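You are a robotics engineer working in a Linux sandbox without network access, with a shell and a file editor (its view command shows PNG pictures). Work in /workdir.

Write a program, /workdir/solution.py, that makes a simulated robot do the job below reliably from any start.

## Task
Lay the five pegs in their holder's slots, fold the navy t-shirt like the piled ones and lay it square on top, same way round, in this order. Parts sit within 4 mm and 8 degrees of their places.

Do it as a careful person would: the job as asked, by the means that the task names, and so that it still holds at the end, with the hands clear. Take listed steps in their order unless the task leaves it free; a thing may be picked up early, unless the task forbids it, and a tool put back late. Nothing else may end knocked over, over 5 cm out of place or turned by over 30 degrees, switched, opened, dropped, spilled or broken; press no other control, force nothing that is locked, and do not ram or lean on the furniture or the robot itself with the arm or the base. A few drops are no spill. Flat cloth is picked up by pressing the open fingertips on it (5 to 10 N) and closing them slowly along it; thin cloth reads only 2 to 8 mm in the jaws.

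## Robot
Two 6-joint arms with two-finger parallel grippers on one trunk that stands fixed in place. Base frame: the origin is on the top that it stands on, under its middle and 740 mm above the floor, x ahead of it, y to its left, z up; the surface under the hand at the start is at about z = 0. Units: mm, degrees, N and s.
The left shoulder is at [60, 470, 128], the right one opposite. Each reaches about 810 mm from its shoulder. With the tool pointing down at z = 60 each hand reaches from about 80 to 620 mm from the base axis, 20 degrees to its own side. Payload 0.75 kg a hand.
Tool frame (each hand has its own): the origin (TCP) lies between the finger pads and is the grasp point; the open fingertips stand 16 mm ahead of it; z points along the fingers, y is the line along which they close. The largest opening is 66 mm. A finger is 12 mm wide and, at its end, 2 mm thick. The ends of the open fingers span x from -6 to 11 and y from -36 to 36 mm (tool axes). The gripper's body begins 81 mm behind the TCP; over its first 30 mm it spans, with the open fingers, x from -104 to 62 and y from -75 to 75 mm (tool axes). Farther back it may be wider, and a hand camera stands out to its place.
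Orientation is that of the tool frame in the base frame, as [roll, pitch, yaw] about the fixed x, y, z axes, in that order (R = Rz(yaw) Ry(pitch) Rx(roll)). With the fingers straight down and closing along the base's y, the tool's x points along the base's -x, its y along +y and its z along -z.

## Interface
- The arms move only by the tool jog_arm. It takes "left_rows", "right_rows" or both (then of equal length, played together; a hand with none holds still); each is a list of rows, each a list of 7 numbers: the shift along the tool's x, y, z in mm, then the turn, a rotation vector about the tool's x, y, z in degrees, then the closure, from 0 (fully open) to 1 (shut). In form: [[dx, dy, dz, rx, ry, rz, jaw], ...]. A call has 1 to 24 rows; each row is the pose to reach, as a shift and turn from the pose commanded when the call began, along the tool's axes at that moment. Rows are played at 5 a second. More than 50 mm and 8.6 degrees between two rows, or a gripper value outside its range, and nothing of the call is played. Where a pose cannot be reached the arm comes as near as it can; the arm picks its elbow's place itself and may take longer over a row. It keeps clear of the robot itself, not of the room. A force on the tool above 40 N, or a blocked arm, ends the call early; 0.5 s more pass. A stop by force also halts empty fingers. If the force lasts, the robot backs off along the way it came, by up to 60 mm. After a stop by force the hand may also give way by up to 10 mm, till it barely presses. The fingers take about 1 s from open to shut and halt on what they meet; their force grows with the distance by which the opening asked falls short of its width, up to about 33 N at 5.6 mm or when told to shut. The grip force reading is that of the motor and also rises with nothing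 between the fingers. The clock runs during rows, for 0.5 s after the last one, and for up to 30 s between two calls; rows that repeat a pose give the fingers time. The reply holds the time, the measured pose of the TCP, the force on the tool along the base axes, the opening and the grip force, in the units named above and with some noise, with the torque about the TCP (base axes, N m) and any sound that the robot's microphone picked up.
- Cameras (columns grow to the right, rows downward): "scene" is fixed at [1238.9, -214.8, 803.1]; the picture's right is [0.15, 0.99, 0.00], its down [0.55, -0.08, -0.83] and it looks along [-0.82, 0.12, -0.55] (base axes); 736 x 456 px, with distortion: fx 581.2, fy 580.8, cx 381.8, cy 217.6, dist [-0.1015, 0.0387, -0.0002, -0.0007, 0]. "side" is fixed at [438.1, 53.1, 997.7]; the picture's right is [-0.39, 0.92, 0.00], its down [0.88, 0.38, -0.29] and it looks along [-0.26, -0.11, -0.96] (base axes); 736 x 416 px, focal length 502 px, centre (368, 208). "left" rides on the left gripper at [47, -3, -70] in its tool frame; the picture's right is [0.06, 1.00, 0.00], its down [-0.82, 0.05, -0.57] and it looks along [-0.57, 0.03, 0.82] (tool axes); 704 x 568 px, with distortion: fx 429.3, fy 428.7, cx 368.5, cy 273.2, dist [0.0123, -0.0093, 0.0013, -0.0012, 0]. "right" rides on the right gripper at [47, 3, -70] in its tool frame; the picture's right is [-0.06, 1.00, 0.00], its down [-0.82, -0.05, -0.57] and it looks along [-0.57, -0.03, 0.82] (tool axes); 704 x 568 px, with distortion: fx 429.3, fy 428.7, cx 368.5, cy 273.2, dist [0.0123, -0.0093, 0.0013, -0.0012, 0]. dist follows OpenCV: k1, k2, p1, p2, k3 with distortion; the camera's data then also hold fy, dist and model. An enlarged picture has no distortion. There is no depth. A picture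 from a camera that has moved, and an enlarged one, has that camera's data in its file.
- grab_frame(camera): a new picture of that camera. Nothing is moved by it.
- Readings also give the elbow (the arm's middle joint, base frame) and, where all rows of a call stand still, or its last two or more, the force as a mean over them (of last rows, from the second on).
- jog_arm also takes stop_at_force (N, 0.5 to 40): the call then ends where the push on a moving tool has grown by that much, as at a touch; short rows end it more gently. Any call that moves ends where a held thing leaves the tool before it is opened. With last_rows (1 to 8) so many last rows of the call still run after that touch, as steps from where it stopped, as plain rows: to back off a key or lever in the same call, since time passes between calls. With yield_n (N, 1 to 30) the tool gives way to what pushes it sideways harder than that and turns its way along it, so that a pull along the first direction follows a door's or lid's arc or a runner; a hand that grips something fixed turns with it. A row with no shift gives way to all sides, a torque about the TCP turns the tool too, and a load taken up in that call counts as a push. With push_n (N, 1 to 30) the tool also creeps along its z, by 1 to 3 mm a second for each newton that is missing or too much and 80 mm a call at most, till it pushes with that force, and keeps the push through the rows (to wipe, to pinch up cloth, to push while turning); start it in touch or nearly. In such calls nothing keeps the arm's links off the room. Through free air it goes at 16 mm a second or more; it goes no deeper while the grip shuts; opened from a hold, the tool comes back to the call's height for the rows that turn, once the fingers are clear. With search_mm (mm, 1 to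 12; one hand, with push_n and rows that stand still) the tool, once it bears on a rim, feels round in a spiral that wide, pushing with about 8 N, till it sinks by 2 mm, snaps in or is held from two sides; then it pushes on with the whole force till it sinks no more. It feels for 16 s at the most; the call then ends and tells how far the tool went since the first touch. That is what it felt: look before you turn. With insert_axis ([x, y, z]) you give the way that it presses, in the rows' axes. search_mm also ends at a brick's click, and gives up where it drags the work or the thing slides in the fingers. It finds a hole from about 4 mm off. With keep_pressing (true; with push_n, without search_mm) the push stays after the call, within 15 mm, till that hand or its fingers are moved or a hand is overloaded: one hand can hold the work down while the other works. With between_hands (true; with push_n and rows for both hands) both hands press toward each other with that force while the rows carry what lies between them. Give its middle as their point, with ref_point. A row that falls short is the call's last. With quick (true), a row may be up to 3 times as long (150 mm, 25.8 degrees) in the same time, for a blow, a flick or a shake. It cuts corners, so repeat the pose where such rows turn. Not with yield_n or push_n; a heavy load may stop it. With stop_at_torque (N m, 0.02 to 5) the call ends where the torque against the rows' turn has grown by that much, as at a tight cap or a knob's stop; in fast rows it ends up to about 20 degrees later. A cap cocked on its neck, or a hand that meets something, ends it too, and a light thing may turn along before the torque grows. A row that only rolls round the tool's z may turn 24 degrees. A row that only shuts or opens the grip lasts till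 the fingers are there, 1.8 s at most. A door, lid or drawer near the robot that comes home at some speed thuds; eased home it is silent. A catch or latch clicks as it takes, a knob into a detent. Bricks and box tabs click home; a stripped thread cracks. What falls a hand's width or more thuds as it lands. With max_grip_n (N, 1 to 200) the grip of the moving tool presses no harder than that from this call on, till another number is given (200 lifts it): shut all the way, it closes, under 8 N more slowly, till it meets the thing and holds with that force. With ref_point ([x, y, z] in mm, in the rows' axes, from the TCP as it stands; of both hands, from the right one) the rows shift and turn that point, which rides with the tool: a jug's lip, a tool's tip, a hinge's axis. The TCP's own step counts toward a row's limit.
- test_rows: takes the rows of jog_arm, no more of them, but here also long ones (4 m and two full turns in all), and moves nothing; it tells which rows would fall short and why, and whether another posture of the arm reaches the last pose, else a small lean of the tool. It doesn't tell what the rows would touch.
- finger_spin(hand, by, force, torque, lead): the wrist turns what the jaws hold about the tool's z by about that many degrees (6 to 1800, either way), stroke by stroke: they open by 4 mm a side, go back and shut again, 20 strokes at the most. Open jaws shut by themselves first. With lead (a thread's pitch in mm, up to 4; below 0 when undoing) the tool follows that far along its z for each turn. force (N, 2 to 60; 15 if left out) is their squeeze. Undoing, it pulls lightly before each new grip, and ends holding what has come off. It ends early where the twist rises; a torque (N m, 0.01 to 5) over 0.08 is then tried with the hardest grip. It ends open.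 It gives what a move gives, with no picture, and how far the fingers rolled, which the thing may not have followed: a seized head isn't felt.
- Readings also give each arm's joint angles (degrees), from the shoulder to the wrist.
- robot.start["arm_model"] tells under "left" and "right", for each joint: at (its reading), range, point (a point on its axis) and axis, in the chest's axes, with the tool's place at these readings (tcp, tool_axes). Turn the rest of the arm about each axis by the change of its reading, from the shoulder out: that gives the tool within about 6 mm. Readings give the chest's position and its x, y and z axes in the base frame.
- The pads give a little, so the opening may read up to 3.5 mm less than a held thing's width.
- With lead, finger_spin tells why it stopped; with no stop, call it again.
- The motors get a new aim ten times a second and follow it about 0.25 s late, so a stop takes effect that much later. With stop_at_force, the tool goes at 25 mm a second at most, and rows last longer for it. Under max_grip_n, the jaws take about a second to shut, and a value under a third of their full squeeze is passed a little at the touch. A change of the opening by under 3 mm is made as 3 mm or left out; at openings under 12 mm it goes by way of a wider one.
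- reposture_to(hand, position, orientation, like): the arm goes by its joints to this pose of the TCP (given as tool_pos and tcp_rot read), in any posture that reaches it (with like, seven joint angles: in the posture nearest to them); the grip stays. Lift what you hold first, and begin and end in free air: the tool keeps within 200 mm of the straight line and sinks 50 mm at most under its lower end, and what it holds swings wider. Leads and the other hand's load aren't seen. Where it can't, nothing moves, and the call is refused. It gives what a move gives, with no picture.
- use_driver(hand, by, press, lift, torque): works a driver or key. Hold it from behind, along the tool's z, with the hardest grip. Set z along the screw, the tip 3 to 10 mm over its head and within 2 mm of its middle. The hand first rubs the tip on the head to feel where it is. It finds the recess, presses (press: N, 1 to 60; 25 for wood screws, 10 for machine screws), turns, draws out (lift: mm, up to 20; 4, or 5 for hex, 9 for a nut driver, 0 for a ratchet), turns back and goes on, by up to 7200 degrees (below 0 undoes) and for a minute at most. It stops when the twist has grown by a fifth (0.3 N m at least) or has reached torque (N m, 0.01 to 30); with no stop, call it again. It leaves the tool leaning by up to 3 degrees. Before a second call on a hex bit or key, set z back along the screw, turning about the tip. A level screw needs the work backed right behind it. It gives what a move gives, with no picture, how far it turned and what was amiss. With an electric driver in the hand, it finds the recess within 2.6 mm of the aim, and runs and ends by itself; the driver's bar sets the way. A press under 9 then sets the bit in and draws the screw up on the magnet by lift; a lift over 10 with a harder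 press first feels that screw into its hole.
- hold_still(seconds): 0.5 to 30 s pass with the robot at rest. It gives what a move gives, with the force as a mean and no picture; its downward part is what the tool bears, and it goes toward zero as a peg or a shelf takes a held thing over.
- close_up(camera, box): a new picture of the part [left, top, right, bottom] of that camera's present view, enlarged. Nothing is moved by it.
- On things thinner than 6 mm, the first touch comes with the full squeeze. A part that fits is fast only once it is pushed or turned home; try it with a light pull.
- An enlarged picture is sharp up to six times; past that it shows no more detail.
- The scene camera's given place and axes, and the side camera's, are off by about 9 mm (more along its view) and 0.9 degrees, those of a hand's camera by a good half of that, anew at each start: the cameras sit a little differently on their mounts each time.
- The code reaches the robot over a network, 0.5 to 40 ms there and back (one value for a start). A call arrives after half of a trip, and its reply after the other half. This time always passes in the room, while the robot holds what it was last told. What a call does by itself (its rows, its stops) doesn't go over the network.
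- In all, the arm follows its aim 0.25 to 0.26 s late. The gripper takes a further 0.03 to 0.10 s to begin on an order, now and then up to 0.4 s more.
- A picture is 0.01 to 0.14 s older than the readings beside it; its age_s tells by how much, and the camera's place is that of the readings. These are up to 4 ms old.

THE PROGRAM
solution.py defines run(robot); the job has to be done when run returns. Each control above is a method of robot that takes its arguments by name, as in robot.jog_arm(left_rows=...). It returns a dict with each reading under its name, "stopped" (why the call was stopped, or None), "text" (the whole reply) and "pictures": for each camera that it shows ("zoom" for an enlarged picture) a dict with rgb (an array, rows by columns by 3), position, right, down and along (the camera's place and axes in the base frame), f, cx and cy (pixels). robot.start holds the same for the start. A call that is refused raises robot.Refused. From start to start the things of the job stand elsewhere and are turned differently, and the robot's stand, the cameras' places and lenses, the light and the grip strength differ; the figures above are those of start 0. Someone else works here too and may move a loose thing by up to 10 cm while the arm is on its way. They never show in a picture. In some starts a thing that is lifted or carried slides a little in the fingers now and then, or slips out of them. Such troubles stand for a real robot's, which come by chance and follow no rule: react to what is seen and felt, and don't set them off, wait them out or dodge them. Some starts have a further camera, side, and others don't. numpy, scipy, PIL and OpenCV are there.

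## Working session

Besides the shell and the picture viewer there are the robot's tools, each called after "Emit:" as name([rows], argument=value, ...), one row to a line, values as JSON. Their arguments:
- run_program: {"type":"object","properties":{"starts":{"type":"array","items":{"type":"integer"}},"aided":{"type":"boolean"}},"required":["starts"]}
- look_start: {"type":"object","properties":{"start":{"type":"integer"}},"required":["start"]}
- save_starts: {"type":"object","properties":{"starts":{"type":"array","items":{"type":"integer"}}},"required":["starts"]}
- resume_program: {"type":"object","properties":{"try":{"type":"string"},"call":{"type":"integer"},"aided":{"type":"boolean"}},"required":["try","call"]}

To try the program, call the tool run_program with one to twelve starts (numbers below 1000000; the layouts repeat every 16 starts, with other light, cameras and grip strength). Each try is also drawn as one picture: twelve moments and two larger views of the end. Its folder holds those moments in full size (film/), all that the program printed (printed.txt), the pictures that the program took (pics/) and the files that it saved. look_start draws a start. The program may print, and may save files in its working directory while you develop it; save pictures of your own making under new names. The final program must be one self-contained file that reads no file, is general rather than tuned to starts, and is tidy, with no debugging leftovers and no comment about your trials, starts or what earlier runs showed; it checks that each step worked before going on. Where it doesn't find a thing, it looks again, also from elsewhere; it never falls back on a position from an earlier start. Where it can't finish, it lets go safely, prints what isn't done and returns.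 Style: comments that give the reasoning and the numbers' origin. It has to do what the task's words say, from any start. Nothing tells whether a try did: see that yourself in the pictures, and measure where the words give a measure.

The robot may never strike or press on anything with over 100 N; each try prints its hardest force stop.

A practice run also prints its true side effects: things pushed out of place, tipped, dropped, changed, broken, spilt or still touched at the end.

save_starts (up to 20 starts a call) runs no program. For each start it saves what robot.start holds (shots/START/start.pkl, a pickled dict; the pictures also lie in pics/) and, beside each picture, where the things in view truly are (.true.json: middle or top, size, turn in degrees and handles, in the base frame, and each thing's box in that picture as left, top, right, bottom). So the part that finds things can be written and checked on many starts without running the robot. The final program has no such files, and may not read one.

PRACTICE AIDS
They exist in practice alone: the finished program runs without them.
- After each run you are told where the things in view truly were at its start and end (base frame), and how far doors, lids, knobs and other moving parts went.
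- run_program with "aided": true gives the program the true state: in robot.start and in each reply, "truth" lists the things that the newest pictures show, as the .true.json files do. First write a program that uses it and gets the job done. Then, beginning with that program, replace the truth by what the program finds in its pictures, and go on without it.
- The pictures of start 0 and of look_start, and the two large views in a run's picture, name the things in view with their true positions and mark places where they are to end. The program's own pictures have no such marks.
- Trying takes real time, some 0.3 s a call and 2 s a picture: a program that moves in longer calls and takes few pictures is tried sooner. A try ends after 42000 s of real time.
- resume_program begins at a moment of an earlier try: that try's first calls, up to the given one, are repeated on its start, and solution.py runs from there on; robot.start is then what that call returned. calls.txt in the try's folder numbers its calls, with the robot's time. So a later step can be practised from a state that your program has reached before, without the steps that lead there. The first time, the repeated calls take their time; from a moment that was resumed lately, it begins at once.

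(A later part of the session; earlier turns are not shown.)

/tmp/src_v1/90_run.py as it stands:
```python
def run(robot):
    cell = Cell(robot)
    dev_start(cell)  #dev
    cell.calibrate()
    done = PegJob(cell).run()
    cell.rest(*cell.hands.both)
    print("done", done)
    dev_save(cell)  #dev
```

```bash
cd /workdir && cat src/dev.py src/90_run.py && cat tools/build.py
```

```text
# ---- development only
import time, pickle, builtins
np.set_printoptions(precision=1, suppress=True, linewidth=220)
LOG=open('log.txt','w',buffering=1); T0=time.time(); DEV={}
def log(*a): LOG.write(' '.join(map(str,a))+'\n')
def print(*a): builtins.print(*a); log('PRINT',*a)
def log_move(arm,reply,n):
    extra=[l for l in reply['text'].split('\n') if not l.startswith(('clock','left_','right_','chest','left joints','right joints')) and 'stops so far' not in l]
    log(f"    t={reply['clock']} w={time.time()-T0:.0f} #{DEV.get('calls')} n={n} {arm.name[0]} tip={arm.tip} miss={arm.miss()} F={arm.force} w={arm.width}",*(['!!',reply['stopped'],extra] if reply['stopped'] or extra else []))
class Spy:
    def __init__(s,robot): s._r=robot
    def __getattr__(s,k):
        v=getattr(s._r,k)
        if k in('start','Refused'): return v
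        def call(**kw):
            r=v(**kw); DEV['calls']=DEV.get('calls',0)+1
            if r.get('truth'):
                for t in r['truth']:
                    if t['name']!='line peg': DEV[t['name']]=t
                DEV['truth']=r['truth']
            if k in('grab_frame','close_up'): log('    pic',DEV['calls'],kw['camera'])
            return r
        return call
def dev_start(cell):
    DEV["cell"]=cell
    cell.robot=cell.hands.robot=cell.eyes.robot=Spy(cell.robot); DEV['truth0']=DEV['truth']=cell.robot.start.get('truth') or []
    for t in DEV['truth']: DEV[t['name']]=t
def truth_near(pose):
    T=[t for t in DEV['truth'] if t['name']=='line peg']
    if T:
        t=min(T,key=lambda t:norm(pose[:2,3]-t['centre'][:2])); return 'err',pose[:2,3]-t['centre'][:2],round(wrap(yaw_of(pose)-t['yaw']),1)
def log_calibration(cell):
    for c in cell.eyes.cameras.values(): log('CAL',c.name,c.errors,c.wood.round(2).tolist(),c in cell.eyes.fingertips)
    for k,(kind,p) in enumerate(cell.eyes.landmarks):
        T=[t for t in DEV['truth0'] if t['name']==('line peg' if kind=='peg' else 'peg holder')]
        t=min(T,key=lambda t:norm(p[:2]-t['centre'][:2])) if T else None
        log('CAL',kind,p,[sum(s[1]==k and s[0].camera is c for s in cell.eyes.sightings) for c in cell.eyes.cameras.values()],'err',t and p[:2]-t['centre'][:2])
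def dev_save(cell,name='state',**more):
    pickle.dump(dict(arms={a.name:dict(errors=a.errors,trim=a.trim,friction=a.friction,command=a.command,aim=a.aim,mount=a.mount) for a in cell.hands.both},
        cams={n:dict(errors=c.errors,wood_samples=c.wood_samples,fingers=c.fingers) for n,c in cell.eyes.cameras.items()},more=more,calls=DEV.get('calls')),open(name+'.pkl','wb'))
    log('friction',(10*cell.right.friction),10*cell.right.trim); log('SAVED',name,'after call',DEV.get('calls'))

def truth_slots():
    H=DEV.get('peg holder')
    if not H: return ''
    h=flat(H['centre'],H['yaw'])
    return 'TRUE '+' '.join('%d,%d,z%d,t%d'%(*carry(inverse(h),t['centre']),t['tilt']) for t in DEV['truth'] if t['name']=='line peg' and np.all(np.abs(carry(inverse(h),t['centre'])[:2])<(55,95)))
def dev_load(cell,path):
    st=pickle.load(open(path,'rb'))
    for a in cell.hands.both:
        d=st['arms'][a.name]; a.errors[:]=d['errors']; a.trim=d['trim']; a.friction=d.get('friction',a.friction); a.command=d['command']; a.aim=d['aim']; a.mount=d['mount']
    for n,c in cell.eyes.cameras.items():
        d=st['cams'][n]; c.errors[:]=d['errors']; c.wood_samples=d['wood_samples']; c.fingers=d['fingers']
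    DEV['calls']=st['calls']
    return st['more']
def chart_picture(chart,views,z,box=None):
    pts=at_height(Chart.PLACES,z) if np.ndim(z)==0 else z; best=np.zeros(pts.shape[:2]); im=np.zeros(pts.shape,'f4')
    for v in views:
        r=pts-v.pose[:3,3]; m=r[...,2]**2/np.linalg.norm(r,axis=-1)**3*(v.sample(v.clear,pts)>.99); im[m>best]=v.sample(v.rgb[...,::-1],pts)[m>best]; best=np.maximum(best,m)
    im=(255*(im.clip(0,255)/255)**.6).astype('u1'); o=im.copy(); o[35::50]=255; o[:,20::50]=255; im=cv2.addWeighted(im,.8,o,.2,0)
    for p in chart.edge(chart.shirt,chart.known): im[int((p[0]-30)/2),int((p[1]+640)/2)]=(0,255,0)
    return im
def log_chart(chart,views,z):
    DEV['charts']=DEV.get('charts',0)+1
    cv2.imwrite(f"chart_{DEV.get('calls',0):03d}_{DEV['charts']:02d}.jpg",chart_picture(chart,views,z),[1,92])
def truth_of(slider):
    T=sorted([t for t in DEV['truth'] if t['name']==('piled t-shirt' if slider.NAME=='pile' else 'peg holder')],key=lambda t:-t['centre'][2])
    return 'TRUE '+' '.join('(%d,%d,%d)'%(*t['centre'][:2],t['yaw']-90*(slider.NAME=='pile')) for t in T) if T else ''
def truth_shirt():
    t=DEV.get('navy t-shirt')
    return f"TRUE {np.array(t['own_corners']).astype(int).tolist()} {[int(v) for v in t['neck']]} {t['lies_open']} top {t['top_z']}" if t and 'own_corners' in t else ''
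def truth_box():
    t=DEV.get('navy t-shirt'); P=sorted([t for t in DEV['truth'] if t['name']=='piled t-shirt'],key=lambda t:-t['centre'][2])
    if not(t and P): return ''
    f=flat(P[0]['centre'],P[0]['yaw']-90); return 'BOX '+str({k:within(f,np.array(t[k])).round().tolist() for k in('corners','own_corners','centre','neck')})
def dev_snap(*names):
    for n in names:
        try: DEV['cell'].robot.grab_frame(camera=n)
        except DEV['cell'].robot.Refused: pass
class Fake:
    def __init__(s,robot):
        s._r=robot; st=dict(robot.start)
        if len(st.get('pictures') or {})<3: st['pictures']=pickle.load(open('/workdir/shots/0/start.pkl','rb'))['pictures']
        s.start=st
    def __getattr__(s,k): return getattr(s._r,k)
def job_save(job,name):
    sl=lambda s:s and {k:v for k,v in s.__dict__.items() if k in('pose','home','room','cover')}
    dev_save(job.cell,name,job={k:v for k,v in job.__dict__.items() if k not in('cell','hands','cloth','left','right','pile','holder','chart','lead')},lead=(job.lead[0].name,job.lead[1]),pile=sl(job.pile),slider=sl(job.holder),chart={k:v for k,v in job.chart.__dict__.items()})
def job_load(robot,state):
    cell=Cell(Fake(robot)); dev_start(cell); m=dev_load(cell,f'/workdir/runs/{state}.pkl')
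    if 'job' not in m: return ShirtJob(cell,m.get('holder'))
    job=ShirtJob.__new__(ShirtJob); job.__dict__.update(m['job'],cell=cell,hands=cell.hands,cloth=ClothHands(cell),left=cell.left,right=cell.right)
    n,w=m.get('lead',('right',-90)); job.lead=(getattr(cell,n),w)
    job.chart=Chart.__new__(Chart); job.chart.__dict__.update(m['chart']); T=(Chart.PLACES[...,0]<job.front)&(Chart.PLACES[...,1]>-525)
    job.pile=Pile(cell,T); job.pile.__dict__.update(m['pile']); job.holder=Holder(cell,T,None); job.holder.__dict__.update(m['slider'])
    return job
def dev_stage(job,name):
    DEV['bad']=DEV.get('bad',0)+(name=='bad'); log('==== DONE',name,'t',job.hands.clock,'w',round(time.time()-T0))
    job_save(job,name+(str(DEV['bad']) if DEV['bad'] else ''))
    return DEV['bad']>=DEV.get('max_bad',4)
def dev_adopt(job,calls,paths,opening=0):
    DEV['calls']=calls
    for arm,path in paths.items():
        arm.aim={**arm.aim,**path[-1],'opening':np.array(float(opening))}; arm.command=arm.commands_for([arm.aim])[0]
        if opening>60: job.hands.anchor(arm)
def dev_zoom(place,r=160,cam='scene'):
    cell=DEV['cell']; v=cell.eyes.look(cam); p=v.project(np.array(place,float)); k=r*v.pixels_per_mm(np.array(place,float)); h,w=v.rgb.shape[:2]
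    box=[int(np.clip(p[0]-k,0,w-20)),int(np.clip(p[1]-.75*k,0,h-20)),int(np.clip(p[0]+k,20,w)),int(np.clip(p[1]+.75*k,20,h))]
    try: cell.robot.close_up(camera=cam,box=box)
    except cell.robot.Refused as e: log('zoom refused',e)

# ------------------------------------------------------------------- the job

def run(robot):
    cell = Cell(robot)
    dev_start(cell)  #dev
    peg_step, shirt_step = "laying the pegs in their slots", "folding and stacking the shirt"
    undone = [peg_step, shirt_step]
    try:
        cell.calibrate()
        pegs = PegJob(cell)
        if pegs.run():
            undone.remove(peg_step)
            dev_save(cell, holder=pegs.holder)  #dev
            shirt = ShirtJob(cell, pegs.holder)
            if shirt.run():
                undone.remove(shirt_step)
            undone += [f"sliding the {name} back" for name in shirt.tidy()]
            pegs.holder = shirt.holder.pose
            if not pegs.run():  # they have to have stayed in their slots
                undone.append(peg_step)
    except (Setback, robot.Refused) as trouble:
        print("Stopped:", trouble)
        cell.let_go()
    cell.rest(*cell.hands.both)
    print("Not done: " + "; ".join(undone) if undone else "All done.")
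#!/usr/bin/env python3
"""build.py [final | extra files...]: joins src/NN_*.py into solution.py"""
import sys, glob, re
parts=[open(f).read() for f in sorted(glob.glob('/workdir/src/[0-9]*.py'))]
if sys.argv[1:]==['final']:
    text=''.join(l for l in ''.join(parts).splitlines(True) if not l.rstrip().endswith('#dev'))
else:
    text=''.join(parts)+'\n\n'+open('/workdir/src/dev.py').read()+''.join(open(f).read() for f in sys.argv[1:])
compile(text,'solution.py','exec'); open('/workdir/solution.py','w').write(text); print(len(text.splitlines()),'lines')
```

```bash
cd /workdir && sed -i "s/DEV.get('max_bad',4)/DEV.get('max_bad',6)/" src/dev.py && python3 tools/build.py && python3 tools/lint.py
```

```text
2434 lines
```

Emit:
run_program(starts=[23,24,25,26], aided=true)

```text
start 23: the program ran to its end; ended at 1489 s after 877 calls; force stops 0; side effects: none; picture: runs/066_start23/film.png
truly, at the start (base frame, mm): peg holder middle [289.0, -337.0, 8.0], turned 85.0 degrees; line peg middle [304.0, -9.0, 8.0], turned 173.0 degrees; line peg middle [426.0, -42.0, 8.0], turned 137.0 degrees; line peg middle [165.0, -25.0, 8.0], turned -169.0 degrees; line peg middle [497.0, 52.0, 8.0], turned 84.0 degrees; line peg middle [389.0, -223.0, 8.0], turned -65.0 degrees; navy t-shirt middle [309.0, 256.0, 26.0], its own corners (two of the hem, then the upper outer ends) [[366.0, 273.0, 6.0], [335.0, 230.0, 2.0], [303.0, 291.0, 1.0], [295.0, 111.0, 7.0]], the middle of its top edge [265.0, 222.0, 2.0], 20% lying open
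truly, at the end (base frame, mm): peg holder middle [290.0, -340.0, 8.0], turned 85.0 degrees; line peg middle [290.0, -341.0, 14.0], turned -96.0 degrees; line peg middle [323.0, -345.0, 14.0], turned 84.0 degrees; line peg middle [256.0, -337.0, 14.0], turned -96.0 degrees; line peg middle [223.0, -335.0, 14.0], turned 84.0 degrees; line peg middle [358.0, -347.0, 14.0], turned -96.0 degrees; navy t-shirt middle [385.0, 533.0, 56.0], its own corners (two of the hem, then the upper outer ends) [[252.0, 484.0, 49.0], [296.0, 631.0, 47.0], [362.0, 516.0, 46.0], [343.0, 572.0, 55.0]], the middle of its top edge [270.0, 567.0, 43.0], 28% lying open; piled t-shirt middle [377.0, 536.0, 31.0], turned 77.0 degrees; piled t-shirt middle [369.0, 545.0, 10.0], turned 76.0 degrees
Shirt: the shirt's edge cannot be picked up
Shirt: the shirt does not lie square on the pile
Shirt: the shirt's edge cannot be picked up
All done.

start 24: the program ran to its end; ended at 1246 s after 778 calls; force stops 0; side effects: ft pile was pushed out of place; ft pile was pushed out of place; picture: runs/066_start24/film.png
truly, at the start (base frame, mm): peg holder middle [375.0, -324.0, 8.0], turned 176.0 degrees; line peg middle [379.0, -74.0, 8.0], turned 19.0 degrees; line peg middle [503.0, 4.0, 8.0], turned 150.0 degrees; line peg middle [266.0, 80.0, 8.0], turned 125.0 degrees; line peg middle [240.0, -19.0, 8.0], turned 86.0 degrees; line peg middle [217.0, -120.0, 8.0], turned -73.0 degrees; navy t-shirt middle [278.0, 218.0, 26.0], its own corners (two of the hem, then the upper outer ends) [[333.0, 241.0, 6.0], [307.0, 194.0, 2.0], [268.0, 251.0, 1.0], [286.0, 75.0, 9.0]], the middle of its top edge [238.0, 180.0, 2.0], 20% lying open
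truly, at the end (base frame, mm): peg holder middle [367.0, -398.0, 8.0], turned 174.0 degrees; line peg middle [359.0, -465.0, 14.0], turned -6.0 degrees; line peg middle [366.0, -396.0, 14.0], turned 173.0 degrees; line peg middle [373.0, -331.0, 14.0], turned -6.0 degrees; line peg middle [364.0, -430.0, 14.0], turned -4.0 degrees; line peg middle [370.0, -363.0, 14.0], turned 173.0 degrees; navy t-shirt middle [312.0, -90.0, 26.0], its own corners (two of the hem, then the upper outer ends) [[323.0, -133.0, 45.0], [400.0, -56.0, 2.0], [305.0, 55.0, 16.0], [356.0, -83.0, 2.0]], the middle of its top edge [298.0, -45.0, 1.0], 22% lying open; piled t-shirt middle [302.0, 370.0, 10.0], turned 75.0 degrees; piled t-shirt middle [293.0, 244.0, 28.0], turned 85.0 degrees
Shirt: the shirt hangs rolled up
Shirt: the shirt's edge cannot be picked up
Shirt: the pile is not to be seen
Shirt: the pile is not to be seen
Shirt: the pile is not to be seen
Shirt: the pile is not to be seen
Stopped: the pile is not to be seen
Not done: folding and stacking the shirt

start 25: the program ran to its end; ended at 776 s after 456 calls; force stops 0; side effects: none; picture: runs/066_start25/film.png
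truly, at the start (base frame, mm): peg holder middle [435.0, -227.0, 8.0], turned 77.0 degrees; line peg middle [440.0, -27.0, 8.0], turned 169.0 degrees; line peg middle [316.0, 37.0, 8.0], turned 3.0 degrees; line peg middle [439.0, -100.0, 8.0], turned 128.0 degrees; line peg middle [163.0, -22.0, 8.0], turned 127.0 degrees; line peg middle [260.0, -193.0, 8.0], turned -90.0 degrees; navy t-shirt middle [373.0, 273.0, 26.0], its own corners (two of the hem, then the upper outer ends) [[427.0, 298.0, 6.0], [403.0, 250.0, 2.0], [362.0, 306.0, 1.0], [379.0, 127.0, 7.0]], the middle of its top edge [334.0, 233.0, 2.0], 20% lying open
truly, at the end (base frame, mm): peg holder middle [437.0, -226.0, 8.0], turned 80.0 degrees; line peg middle [438.0, -228.0, 14.0], turned -100.0 degrees; line peg middle [404.0, -222.0, 14.0], turned 81.0 degrees; line peg middle [502.0, -239.0, 14.0], turned -102.0 degrees; line peg middle [371.0, -216.0, 14.0], turned 80.0 degrees; line peg middle [469.0, -233.0, 14.0], turned -101.0 degrees; navy t-shirt middle [361.0, 591.0, 55.0], its own corners (two of the hem, then the upper outer ends) [[242.0, 493.0, 47.0], [273.0, 663.0, 50.0], [326.0, 567.0, 46.0], [307.0, 613.0, 57.0]], the middle of its top edge [239.0, 613.0, 41.0], 29% lying open; piled t-shirt middle [360.0, 587.0, 31.0], turned 89.0 degrees; piled t-shirt middle [352.0, 593.0, 10.0], turned 87.0 degrees
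Pegs: the fingers hold no peg
All done.

start 26: the program ran to its end; ended at 856 s after 533 calls; force stops 1, the hardest at 40 N; side effects: none; picture: runs/066_start26/film.png
truly, at the start (base frame, mm): peg holder middle [342.0, -311.0, 8.0], turned -73.0 degrees; line peg middle [424.0, 0.0, 8.0], turned 163.0 degrees; line peg middle [276.0, 25.0, 8.0], turned 81.0 degrees; line peg middle [312.0, -83.0, 8.0], turned 47.0 degrees; line peg middle [507.0, -131.0, 8.0], turned 138.0 degrees; line peg middle [460.0, 128.0, 8.0], turned 84.0 degrees; navy t-shirt middle [294.0, 239.0, 26.0], its own corners (two of the hem, then the upper outer ends) [[349.0, 263.0, 6.0], [323.0, 216.0, 2.0], [284.0, 272.0, 1.0], [299.0, 93.0, 7.0]], the middle of its top edge [255.0, 199.0, 2.0], 20% lying open
truly, at the end (base frame, mm): peg holder middle [344.0, -324.0, 8.0], turned -72.0 degrees; line peg middle [376.0, -315.0, 14.0], turned 109.0 degrees; line peg middle [343.0, -326.0, 14.0], turned 108.0 degrees; line peg middle [407.0, -305.0, 14.0], turned 108.0 degrees; line peg middle [281.0, -346.0, 14.0], turned -71.0 degrees; line peg middle [314.0, -335.0, 14.0], turned 106.0 degrees; navy t-shirt middle [314.0, 629.0, 53.0], its own corners (two of the hem, then the upper outer ends) [[221.0, 525.0, 46.0], [199.0, 692.0, 50.0], [270.0, 609.0, 46.0], [265.0, 655.0, 51.0]], the middle of its top edge [190.0, 611.0, 39.0], 31% lying open; piled t-shirt middle [315.0, 619.0, 31.0], turned 100.0 degrees; piled t-shirt middle [308.0, 614.0, 10.0], turned 99.0 degrees
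All done.
```

```bash
cd /workdir && for s in 23 24 25 26; do echo "=== $s"; grep -E "==== DONE|PRINT|HANG|CHECK|STACK|loose end|LAID|DRAWN|FACE|chord" runs/066_start$s/log.txt | cut -c1-260; done
```

```text
=== 23
==== DONE room t 290.9 w 331
  chord 440.5346194584685
HANG 339 [  37.5 -112. ] TRUE [[242, -138, 47], [247, 192, 75], [248, 239, 410], [251, -257, 419]] [227, -12, 302] 0.16 top 435.0
HANG 213 [ 73.4 102.9] TRUE [[217, 51, 157], [242, 245, 405], [253, 127, 78], [245, -255, 419]] [288, -128, 196] 0.2 top 436.0
  loose end 476.6 118.0 TRUE [[316, 66, 2], [165, 258, 33], [480, 126, 5], [162, -264, 47]] [377, -140, 4] 0.59 top 64.0
HANG 317 [31.5 15.8] TRUE [[254, -143, 47], [241, 189, 58], [256, 251, 410], [249, -261, 420]] [290, -15, 313] 0.19 top 431.0
HANG 266 [  95.4 -144.6] TRUE [[250, -235, 417], [236, -36, 174], [253, 256, 409], [252, -155, 94]] [265, 112, 184] 0.14 top 436.0
HANG 260 [  85.6 -137.6] TRUE [[250, -236, 417], [232, -37, 173], [254, 256, 408], [263, -156, 94]] [270, 112, 183] 0.15 top 436.0
  loose end 454.7 -142.7 TRUE [[167, -250, 48], [335, -28, 2], [177, 267, 41], [457, -149, 7]] [368, 118, 2] 0.57 top 68.0
HANG 340 [61.7 28.7] TRUE [[237, -164, 64], [240, 164, 61], [255, 258, 407], [252, -248, 408]] [295, 2, 296] 0.18 top 433.0
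LAID TRUE [[92, -150, 2], [81, 167, 7], [376, 256, 8], [378, -254, 1]] [445, 2, 2] 0.72 top 34.0
PRINT Shirt: the shirt's edge cannot be picked up
==== DONE bad t 470.3 w 2956
==== DONE room t 492.8 w 2977
  chord 456.0268172666857
HANG 195 [123.9 -64.3] TRUE [[246, -234, 418], [224, -51, 169], [250, 259, 364], [236, -59, 105]] [254, 185, 251] 0.18 top 440.0
  loose end 436.6666666666667 -59.333333333333336 TRUE [[166, -249, 49], [323, -57, 2], [177, 266, 3], [440, -61, 8]] [302, 186, 2] 0.52 top 71.0
HANG 334 [67.6 51. ] TRUE [[228, -172, 91], [236, 142, 64], [244, 251, 362], [253, -241, 415]] [262, 54, 366] 0.11 top 439.0
HANG 233 [ 69.1 130.4] TRUE [[234, 40, 170], [249, 241, 413], [259, 142, 74], [256, -242, 416]] [261, -118, 174] 0.16 top 437.0
HANG 233 [ 61.2 147.6] TRUE [[232, 40, 170], [249, 241, 413], [269, 142, 74], [255, -242, 415]] [264, -118, 174] 0.16 top 437.0
  loose end 480.74285714285713 88.05714285714286 TRUE [[333, 40, 2], [170, 254, 43], [482, 140, 6], [177, -255, 47]] [395, -124, 2] 0.65 top 68.0
HANG 327 [  49.6 -143.5] TRUE [[254, -170, 60], [247, 168, 64], [258, 258, 419], [255, -244, 416]] [284, 12, 294] 0.16 top 437.0
LAID TRUE [[84, -169, 2], [78, 168, 2], [361, 263, 10], [373, -251, 4]] [435, 13, 2] 0.72 top 36.0
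DRAWN TRUE [[155, -192, 2], [144, 153, 2], [504, 263, 6], [538, -244, 8]] [584, 15, -37] 0.93 top 20.0
CHECK [563.5   5.8] 0.7 [ 1.6  3.4  4.6 10. ] TRUE [[75, -176, 2], [76, 170, 4], [452, 270, 8], [459, -252, 8]] [549, 10, 2] 0.99 top 18.0
FACE left [541.8 166.3 245. ] 0.0058293343
FACE right [ 548.5 -159.8  248. ] 0.009446144
==== DONE spread t 660.5 w 4974
CHECK [552.1   7.7] 1.5 [ 3.6  5.4  6.5 11.5] TRUE [[94, -44, 14], [112, 20, 14], [453, -29, 29], [447, 12, 23]] [544, 10, 2] 0.53 top 36.0
==== DONE sides t 731.0 w 5484
CHECK [550.2   6.6] 0.7 [ 5.3  6.7  8.5 18.4] TRUE [[548, -32, 3], [536, 59, 6], [443, -31, 23], [434, 13, 22]] [533, 11, 2] 0.28 top 38.0
==== DONE half t 749.6 w 5624
CHECK [550.2   6.2] 0.4 [ 4.7  6.7  8.3 18.6] TRUE [[548, -32, 3], [536, 59, 6], [443, -31, 23], [434, 13, 22]] [533, 11, 2] 0.28 top 38.0
==== DONE fetch t 793.4 w 5669
==== DONE stack t 814.3 w 5971
STACK [ 7.3 -3.3 26.3 -0.9] [19.   2.5] 7.911630925918828 TRUE [[251, 229, 55], [267, 353, 48], [345, 252, 46], [319, 299, 51]] [240, 308, 43] 0.28 top 88.0 TRUE (342,272,-7) (338,299,-7) BOX {'corners': [[114.0, -91.0], [124.0, 103.0], [-87.0, 114.0], [-96.0,
PRINT Shirt: the shirt does not lie square on the pile
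==== DONE bad t 835.1 w 5993
==== DONE room t 841.9 w 6000
  chord 262.1932817159656
  chord 428.7199390280405
HANG 209 [ 103.4 -140. ] TRUE [[202, -249, 406], [212, -59, 198], [250, 263, 426], [265, -152, 111]] [257, 112, 199] 0.14 top 440.0
  loose end 440.5 -145.5 TRUE [[124, -257, 25], [293, -63, 2], [170, 275, 57], [443, -152, 8]] [345, 114, 2] 0.54 top 72.0
HANG 327 [  57.1 -130.3] TRUE [[232, -179, 62], [233, 153, 68], [251, 258, 426], [252, -251, 413]] [278, 8, 304] 0.15 top 440.0
HANG 176 [ 75.6 152.2] TRUE [[232, 44, 174], [247, 246, 412], [264, 141, 83], [254, -252, 412]] [247, -120, 185] 0.19 top 436.0
  loose end 472.1666666666667 126.0 TRUE [[342, 41, 2], [165, 258, 39], [476, 134, 11], [174, -264, 42]] [375, -130, 2] 0.61 top 66.0
HANG 335 [  45.3 -148. ] TRUE [[262, -175, 66], [251, 163, 60], [250, 259, 414], [252, -258, 413]] [293, 0, 307] 0.19 top 437.0
LAID TRUE [[85, -176, 2], [84, 159, 7], [354, 267, 3], [360, -263, 9]] [442, 1, 2] 0.72 top 28.0
PRINT Shirt: the shirt's edge cannot be picked up
==== DONE bad t 1069.1 w 8048
==== DONE room t 1076.0 w 8054
  chord 393.31030892195065
  chord 451.4350176406591
HANG 133 [ 81.5 -35. ] TRUE [[263, -268, 424], [232, -85, 166], [267, 267, 339], [266, -45, 93]] [266, 187, 258] 0.2 top 434.0
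  loose end 458.25 -46.25 TRUE [[181, -280, 56], [337, -85, 2], [217, 278, 15], [459, -42, 5]] [305, 193, 2] 0.56 top 63.0
HANG 295 [33.5 94.5] TRUE [[212, -186, 75], [229, 116, 33], [263, 279, 342], [253, -239, 413]] [283, 62, 393] 0.15 top 431.0
HANG 253 [121.5 107.2] TRUE [[218, 35, 167], [252, 209, 399], [240, 183, 116], [256, -242, 417]] [250, -87, 189] 0.15 top 439.0
HANG 255 [113.2 116.9] TRUE [[215, 36, 167], [252, 210, 399], [253, 184, 115], [256, -241, 417]] [257, -87, 189] 0.15 top 439.0
  loose end 428.125 166.125 TRUE [[307, 36, 2], [171, 222, 30], [430, 180, 7], [178, -253, 47]] [357, -87, 2] 0.55 top 68.0
HANG 333 [  47.6 -125.6] TRUE [[235, -154, 54], [248, 175, 62], [252, 260, 414], [256, -242, 415]] [284, 11, 296] 0.18 top 435.0
LAID TRUE [[76, -161, 9], [87, 165, 2], [354, 271, 8], [377, -249, 9]] [443, 10, 2] 0.74 top 29.0
DRAWN TRUE [[145, -175, 7], [143, 163, 2], [515, 266, 3], [531, -233, 6]] [584, 9, -32] 0.93 top 25.0
CHECK [565.   2.] 0.0 [1.7 3.6 4.7 8. ] TRUE [[76, -174, 8], [79, 169, 2], [456, 266, 4], [457, -256, 7]] [548, 5, 2] 0.99 top 16.0
FACE left [542.3 165.5 246. ] 0.007422447
FACE right [ 548.6 -169.   249.9] 0.012080193
==== DONE spread t 1256.2 w 9471
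CHECK [553.1   4.1] 0.3 [ 1.8  3.5  4.2 12.6] TRUE [[99, -27, 23], [108, 22, 15], [448, -26, 30], [450, 26, 18]] [543, 5, 2] 0.51 top 33.0
==== DONE sides t 1326.6 w 9877
CHECK [551.9   2.3] -1.2 [ 3.5  6.3  7.5 14.9] TRUE [[546, -66, 2], [543, 99, 6], [437, -27, 25], [439, 28, 17]] [533, 6, 2] 0.27 top 42.0
==== DONE half t 1345.7 w 10020
CHECK [552.1   2.4] -1.1 [ 3.5  6.1  7.6 14.9] TRUE [[546, -66, 2], [543, 99, 6], [437, -27, 25], [439, 28, 17]] [533, 6, 2] 0.27 top 42.0
==== DONE fetch t 1386.5 w 10055
==== DONE stack t 1410.9 w 10330
STACK [ 7.2 -2.3 12.9  1.2] [5.8 3.5] 7.331045825591815 TRUE [[224, 220, 49], [260, 369, 48], [332, 258, 46], [309, 313, 54]] [238, 305, 43] 0.28 top 83.0 TRUE (346,280,-10) (337,296,-9) BOX {'corners': [[106.0, -102.0], [116.0, 89.0], [-99.0, 99.0], [-99.0, -
PRINT All done.
=== 24
==== DONE room t 350.5 w 443
  chord 422.5656113970904
HANG 153 [207.2  20.4] TRUE [[239, 39, 168], [245, 234, 415], [238, 251, 322], [232, -264, 412]] [230, -21, 272] 0.18 top 432.0
  loose end 356.6 40.0 TRUE [[353, 43, 2], [171, 249, 45], [203, 244, 1], [154, -275, 41]] [235, -18, 2] 0.33 top 64.0
PRINT Shirt: the shirt hangs rolled up
==== DONE bad t 421.0 w 1301
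==== DONE room t 428.2 w 1307
  chord 462.92085969634735
HANG 123 [  77.7 -112. ] TRUE [[248, -262, 407], [271, -52, 159], [245, 249, 419], [252, -121, 75]] [226, 138, 182] 0.2 top 431.0
  loose end 462.5 -114.33333333333333 TRUE [[169, -274, 37], [380, -47, 12], [169, 268, 50], [464, -120, 5]] [354, 143, 4] 0.57 top 62.0
HANG 285 [  71.4 -172. ] TRUE [[237, -181, 65], [216, 152, 69], [245, 248, 419], [246, -265, 413]] [269, 6, 318] 0.16 top 433.0
HANG 122 [ 85.5 131. ] TRUE [[222, 41, 174], [235, 252, 417], [238, 119, 75], [247, -262, 411]] [244, -136, 180] 0.18 top 432.0
  loose end 460.8965517241379 118.34482758620689 TRUE [[328, 46, 6], [155, 268, 48], [464, 127, 6], [169, -276, 42]] [371, -138, 2] 0.6 top 66.0
HANG 301 [  73.4 -155.6] TRUE [[221, -168, 58], [229, 163, 60], [250, 234, 406], [244, -264, 412]] [298, -10, 301] 0.21 top 434.0
LAID TRUE [[85, -153, 12], [99, 164, 3], [373, 243, 4], [365, -269, 6]] [445, -8, 2] 0.73 top 29.0
PRINT Shirt: the shirt's edge cannot be picked up
==== DONE bad t 671.3 w 3955
==== DONE room t 678.5 w 3961
  chord 403.88356011746345
HANG 206 [ 95.5 -83. ] TRUE [[244, -266, 416], [214, -26, 191], [227, 253, 391], [259, -104, 101]] [264, 160, 207] 0.17 top 436.0
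  loose end 450.63157894736844 -90.94736842105263 TRUE [[163, -280, 43], [306, -20, 2], [158, 265, 19], [453, -102, 6]] [353, 163, 2] 0.56 top 69.0
HANG 367 [105.6 139.7] TRUE [[198, -152, 86], [247, 175, 103], [231, 252, 388], [250, -251, 411]] [286, 25, 350] 0.19 top 436.0
HANG 203 [ 79.5 100.7] TRUE [[211, 37, 166], [243, 230, 419], [246, 130, 73], [252, -246, 411]] [255, -133, 180] 0.17 top 439.0
  loose end 476.3076923076923 128.46153846153845 TRUE [[325, 33, 2], [164, 247, 49], [478, 129, 2], [176, -258, 40]] [382, -136, 2] 0.64 top 68.0
HANG 321 [ 63.8 136.2] TRUE [[235, -170, 59], [238, 162, 66], [249, 245, 409], [251, -246, 412]] [296, 0, 301] 0.2 top 435.0
LAID TRUE [[78, -177, 2], [99, 152, 3], [364, 254, 2], [369, -254, 3]] [446, 0, 2] 0.73 top 29.0
DRAWN TRUE [[160, -200, 2], [155, 133, 11], [513, 252, 4], [550, -247, 2]] [593, 6, -44] 0.92 top 24.0
CHECK [563.3  17.1] 1.3 [1.4 3.  4.  7. ] TRUE [[76, -175, 2], [75, 163, 8], [450, 270, 5], [460, -251, 6]] [552, 10, 2] 1.0 top 17.0
FACE left [542.4 182.6 238.2] 0.008709431
FACE right [ 533.1 -148.1  240.2] 0.017997265
==== DONE spread t 838.5 w 5691
CHECK [552.6  21.8] 1.5 [2.9 4.3 5.1 8.2] TRUE [[100, -14, 16], [110, 22, 14], [445, -20, 29], [447, 38, 12]] [546, 15, 2] 0.52 top 33.0
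==== DONE sides t 909.5 w 6130
CHECK [558.2  26. ] 3.2 [ 2.8  7.5  9.8 20.6] TRUE [[561, -30, 2], [537, 74, 5], [431, -20, 23], [435, 41, 9]] [534, 13, 2] 0.26 top 39.0
==== DONE half t 928.3 w 6263
PRINT Shirt: the pile is not to be seen
==== DONE bad t 1001.0 w 6335
==== DONE room t 1008.1 w 6341
PRINT Shirt: the pile is not to be seen
==== DONE bad t 1072.3 w 6918
==== DONE room t 1079.3 w 6924
PRINT Shirt: the pile is not to be seen
==== DONE bad t 1142.9 w 7505
==== DONE room t 1150.0 w 7510
PRINT Shirt: the pile is not to be seen
==== DONE bad t 1214.4 w 8369
PRINT Stopped: the pile is not to be seen
PRINT Not done: folding and stacking the shirt
=== 25
PRINT Pegs: the fingers hold no peg
==== DONE room t 336.1 w 383
  chord 452.6114732602608
HANG 224 [127.9 110.6] TRUE [[269, 68, 177], [247, 232, 409], [223, 132, 104], [247, -245, 438]] [225, -132, 194] 0.21 top 447.0
  loose end 428.44444444444446 121.44444444444444 TRUE [[370, 61, 17], [164, 248, 39], [429, 130, 1], [168, -258, 68]] [330, -133, 2] 0.53 top 78.0
HANG 341 [  59.9 -126.6] TRUE [[230, -145, 50], [244, 187, 70], [250, 249, 404], [249, -242, 436]] [263, -14, 315] 0.14 top 442.0
HANG 204 [  95.5 -141. ] TRUE [[243, -257, 410], [217, -39, 179], [249, 246, 405], [249, -145, 94]] [249, 120, 187] 0.17 top 441.0
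  loose end 464.14285714285717 -124.14285714285714 TRUE [[163, -272, 39], [321, -37, 6], [171, 259, 32], [467, -143, 11]] [377, 123, 2] 0.6 top 69.0
HANG 338 [ 69.8 -93.1] TRUE [[237, -173, 68], [236, 160, 74], [250, 253, 403], [257, -262, 421]] [263, -5, 305] 0.14 top 438.0
LAID TRUE [[87, -170, 3], [104, 153, 5], [374, 253, 1], [370, -266, 16]] [374, 0, 2] 0.66 top 46.0
DRAWN TRUE [[173, -156, 8], [193, 172, 12], [540, 237, 1], [542, -248, 5]] [585, -9, -68] 0.84 top 22.0
CHECK [563.6  15.6] 0.8 [1.6 3.  3.8 9.9] TRUE [[77, -168, 4], [78, 167, 13], [460, 274, 7], [462, -245, 7]] [553, 18, 2] 0.99 top 23.0
FACE left [538.4 174.4 240.4] 0.0063796043
FACE right [ 536.  -164.8  238. ] 0.012807846
==== DONE spread t 493.8 w 2563
CHECK [554.6  22.3] 1.9 [ 2.9  7.9  9.  10.2] TRUE [[98, -17, 15], [108, 40, 9], [463, -20, 26], [451, 49, 16]] [548, 28, 2] 0.54 top 33.0
==== DONE sides t 566.3 w 3182
CHECK [560.2  20.7] 1.6 [ 4.3  7.8  9.8 19.2] TRUE [[566, -26, 2], [546, 69, 5], [450, -20, 22], [439, 51, 15]] [538, 28, 2] 0.28 top 40.0
==== DONE half t 584.9 w 3376
CHECK [560.6  20.3] 1.5 [ 4.2  8.1  9.5 19.7] TRUE [[566, -26, 2], [546, 69, 5], [450, -20, 22], [439, 51, 15]] [538, 28, 2] 0.28 top 40.0
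==== DONE fetch t 631.2 w 3426
==== DONE stack t 653.1 w 3891
STACK [-7.5 -5.5  9.4 11.9] [16.9 17.4] 10.039157638814359 TRUE [[189, 220, 48], [243, 385, 50], [283, 283, 46], [270, 331, 57]] [203, 340, 41] 0.29 top 82.0 TRUE (319,299,-8) (313,312,-10) BOX {'corners': [[92.0, -106.0], [112.0, 95.0], [-92.0, 123.0], [-118.
PRINT All done.
=== 26
==== DONE room t 441.7 w 530
  chord 288.941283269002
  chord 420.26700970894404
HANG 193 [ 107.2 -135. ] TRUE [[240, -252, 405], [277, -53, 192], [249, 245, 400], [233, -132, 83]] [245, 132, 176] 0.19 top 437.0
  loose end 470.69565217391306 -113.04347826086956 TRUE [[159, -269, 33], [374, -45, 15], [170, 263, 29], [478, -121, 3]] [371, 142, 2] 0.59 top 64.0
HANG 331 [  71.5 -153. ] TRUE [[240, -158, 59], [238, 190, 82], [250, 259, 398], [255, -241, 411]] [313, 10, 306] 0.19 top 432.0
HANG 210 [ 67.6 136.6] TRUE [[227, 29, 158], [250, 242, 403], [261, 128, 69], [255, -251, 413]] [274, -132, 181] 0.18 top 433.0
  loose end 478.54545454545456 133.27272727272728 TRUE [[345, 34, 3], [171, 262, 36], [489, 128, 6], [175, -263, 44]] [391, -139, 2] 0.64 top 64.0
HANG 324 [  43.7 -142. ] TRUE [[257, -167, 58], [243, 174, 63], [268, 246, 400], [255, -252, 411]] [308, -5, 297] 0.21 top 432.0
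LAID TRUE [[96, -173, 2], [92, 174, 8], [383, 254, 1], [377, -260, 3]] [459, -4, 2] 0.74 top 27.0
DRAWN TRUE [[136, -187, 2], [131, 162, 12], [510, 258, 3], [518, -257, 2]] [588, -3, -29] 0.95 top 16.0
CHECK [565.1  -2.2] -0.7 [1.9 3.6 4.4 9.3] TRUE [[78, -174, 2], [85, 178, 14], [469, 261, 4], [457, -268, 3]] [559, -8, 2] 1.0 top 14.0
FACE left [549.  168.3 238.4] 0.01654911
FACE right [ 548.6 -165.7  239.1] 0.012227058
==== DONE spread t 622.5 w 3250
CHECK [553.7   2.5] -0.6 [2.8 5.9 7.  9.9] TRUE [[106, -17, 19], [113, 31, 18], [440, -19, 24], [453, 23, 17]] [554, -3, 2] 0.53 top 37.0
==== DONE sides t 693.2 w 3818
CHECK [547.9  -1. ] -2.1 [ 4.2  5.9  6.8 14.2] TRUE [[541, -50, 5], [541, 44, 6], [428, -20, 20], [441, 24, 15]] [542, -6, 2] 0.28 top 40.0
==== DONE half t 711.7 w 4062
CHECK [548.   -0.6] -2.1 [ 4.1  5.7  6.9 14.3] TRUE [[541, -50, 5], [541, 44, 6], [428, -20, 20], [441, 24, 15]] [542, -6, 2] 0.28 top 40.0
==== DONE fetch t 759.0 w 4120
==== DONE stack t 779.0 w 4476
STACK [-11.3  -9.    2.7  11.2] [14.  20.2] 8.495178098649575 TRUE [[228, 203, 46], [253, 369, 52], [299, 270, 46], [306, 316, 52]] [223, 294, 40] 0.3 top 78.0 TRUE (345,268,-5) (341,292,-5) BOX {'corners': [[99.0, -97.0], [108.0, 98.0], [-100.0, 137.0], [-117
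PRINT All done.
```

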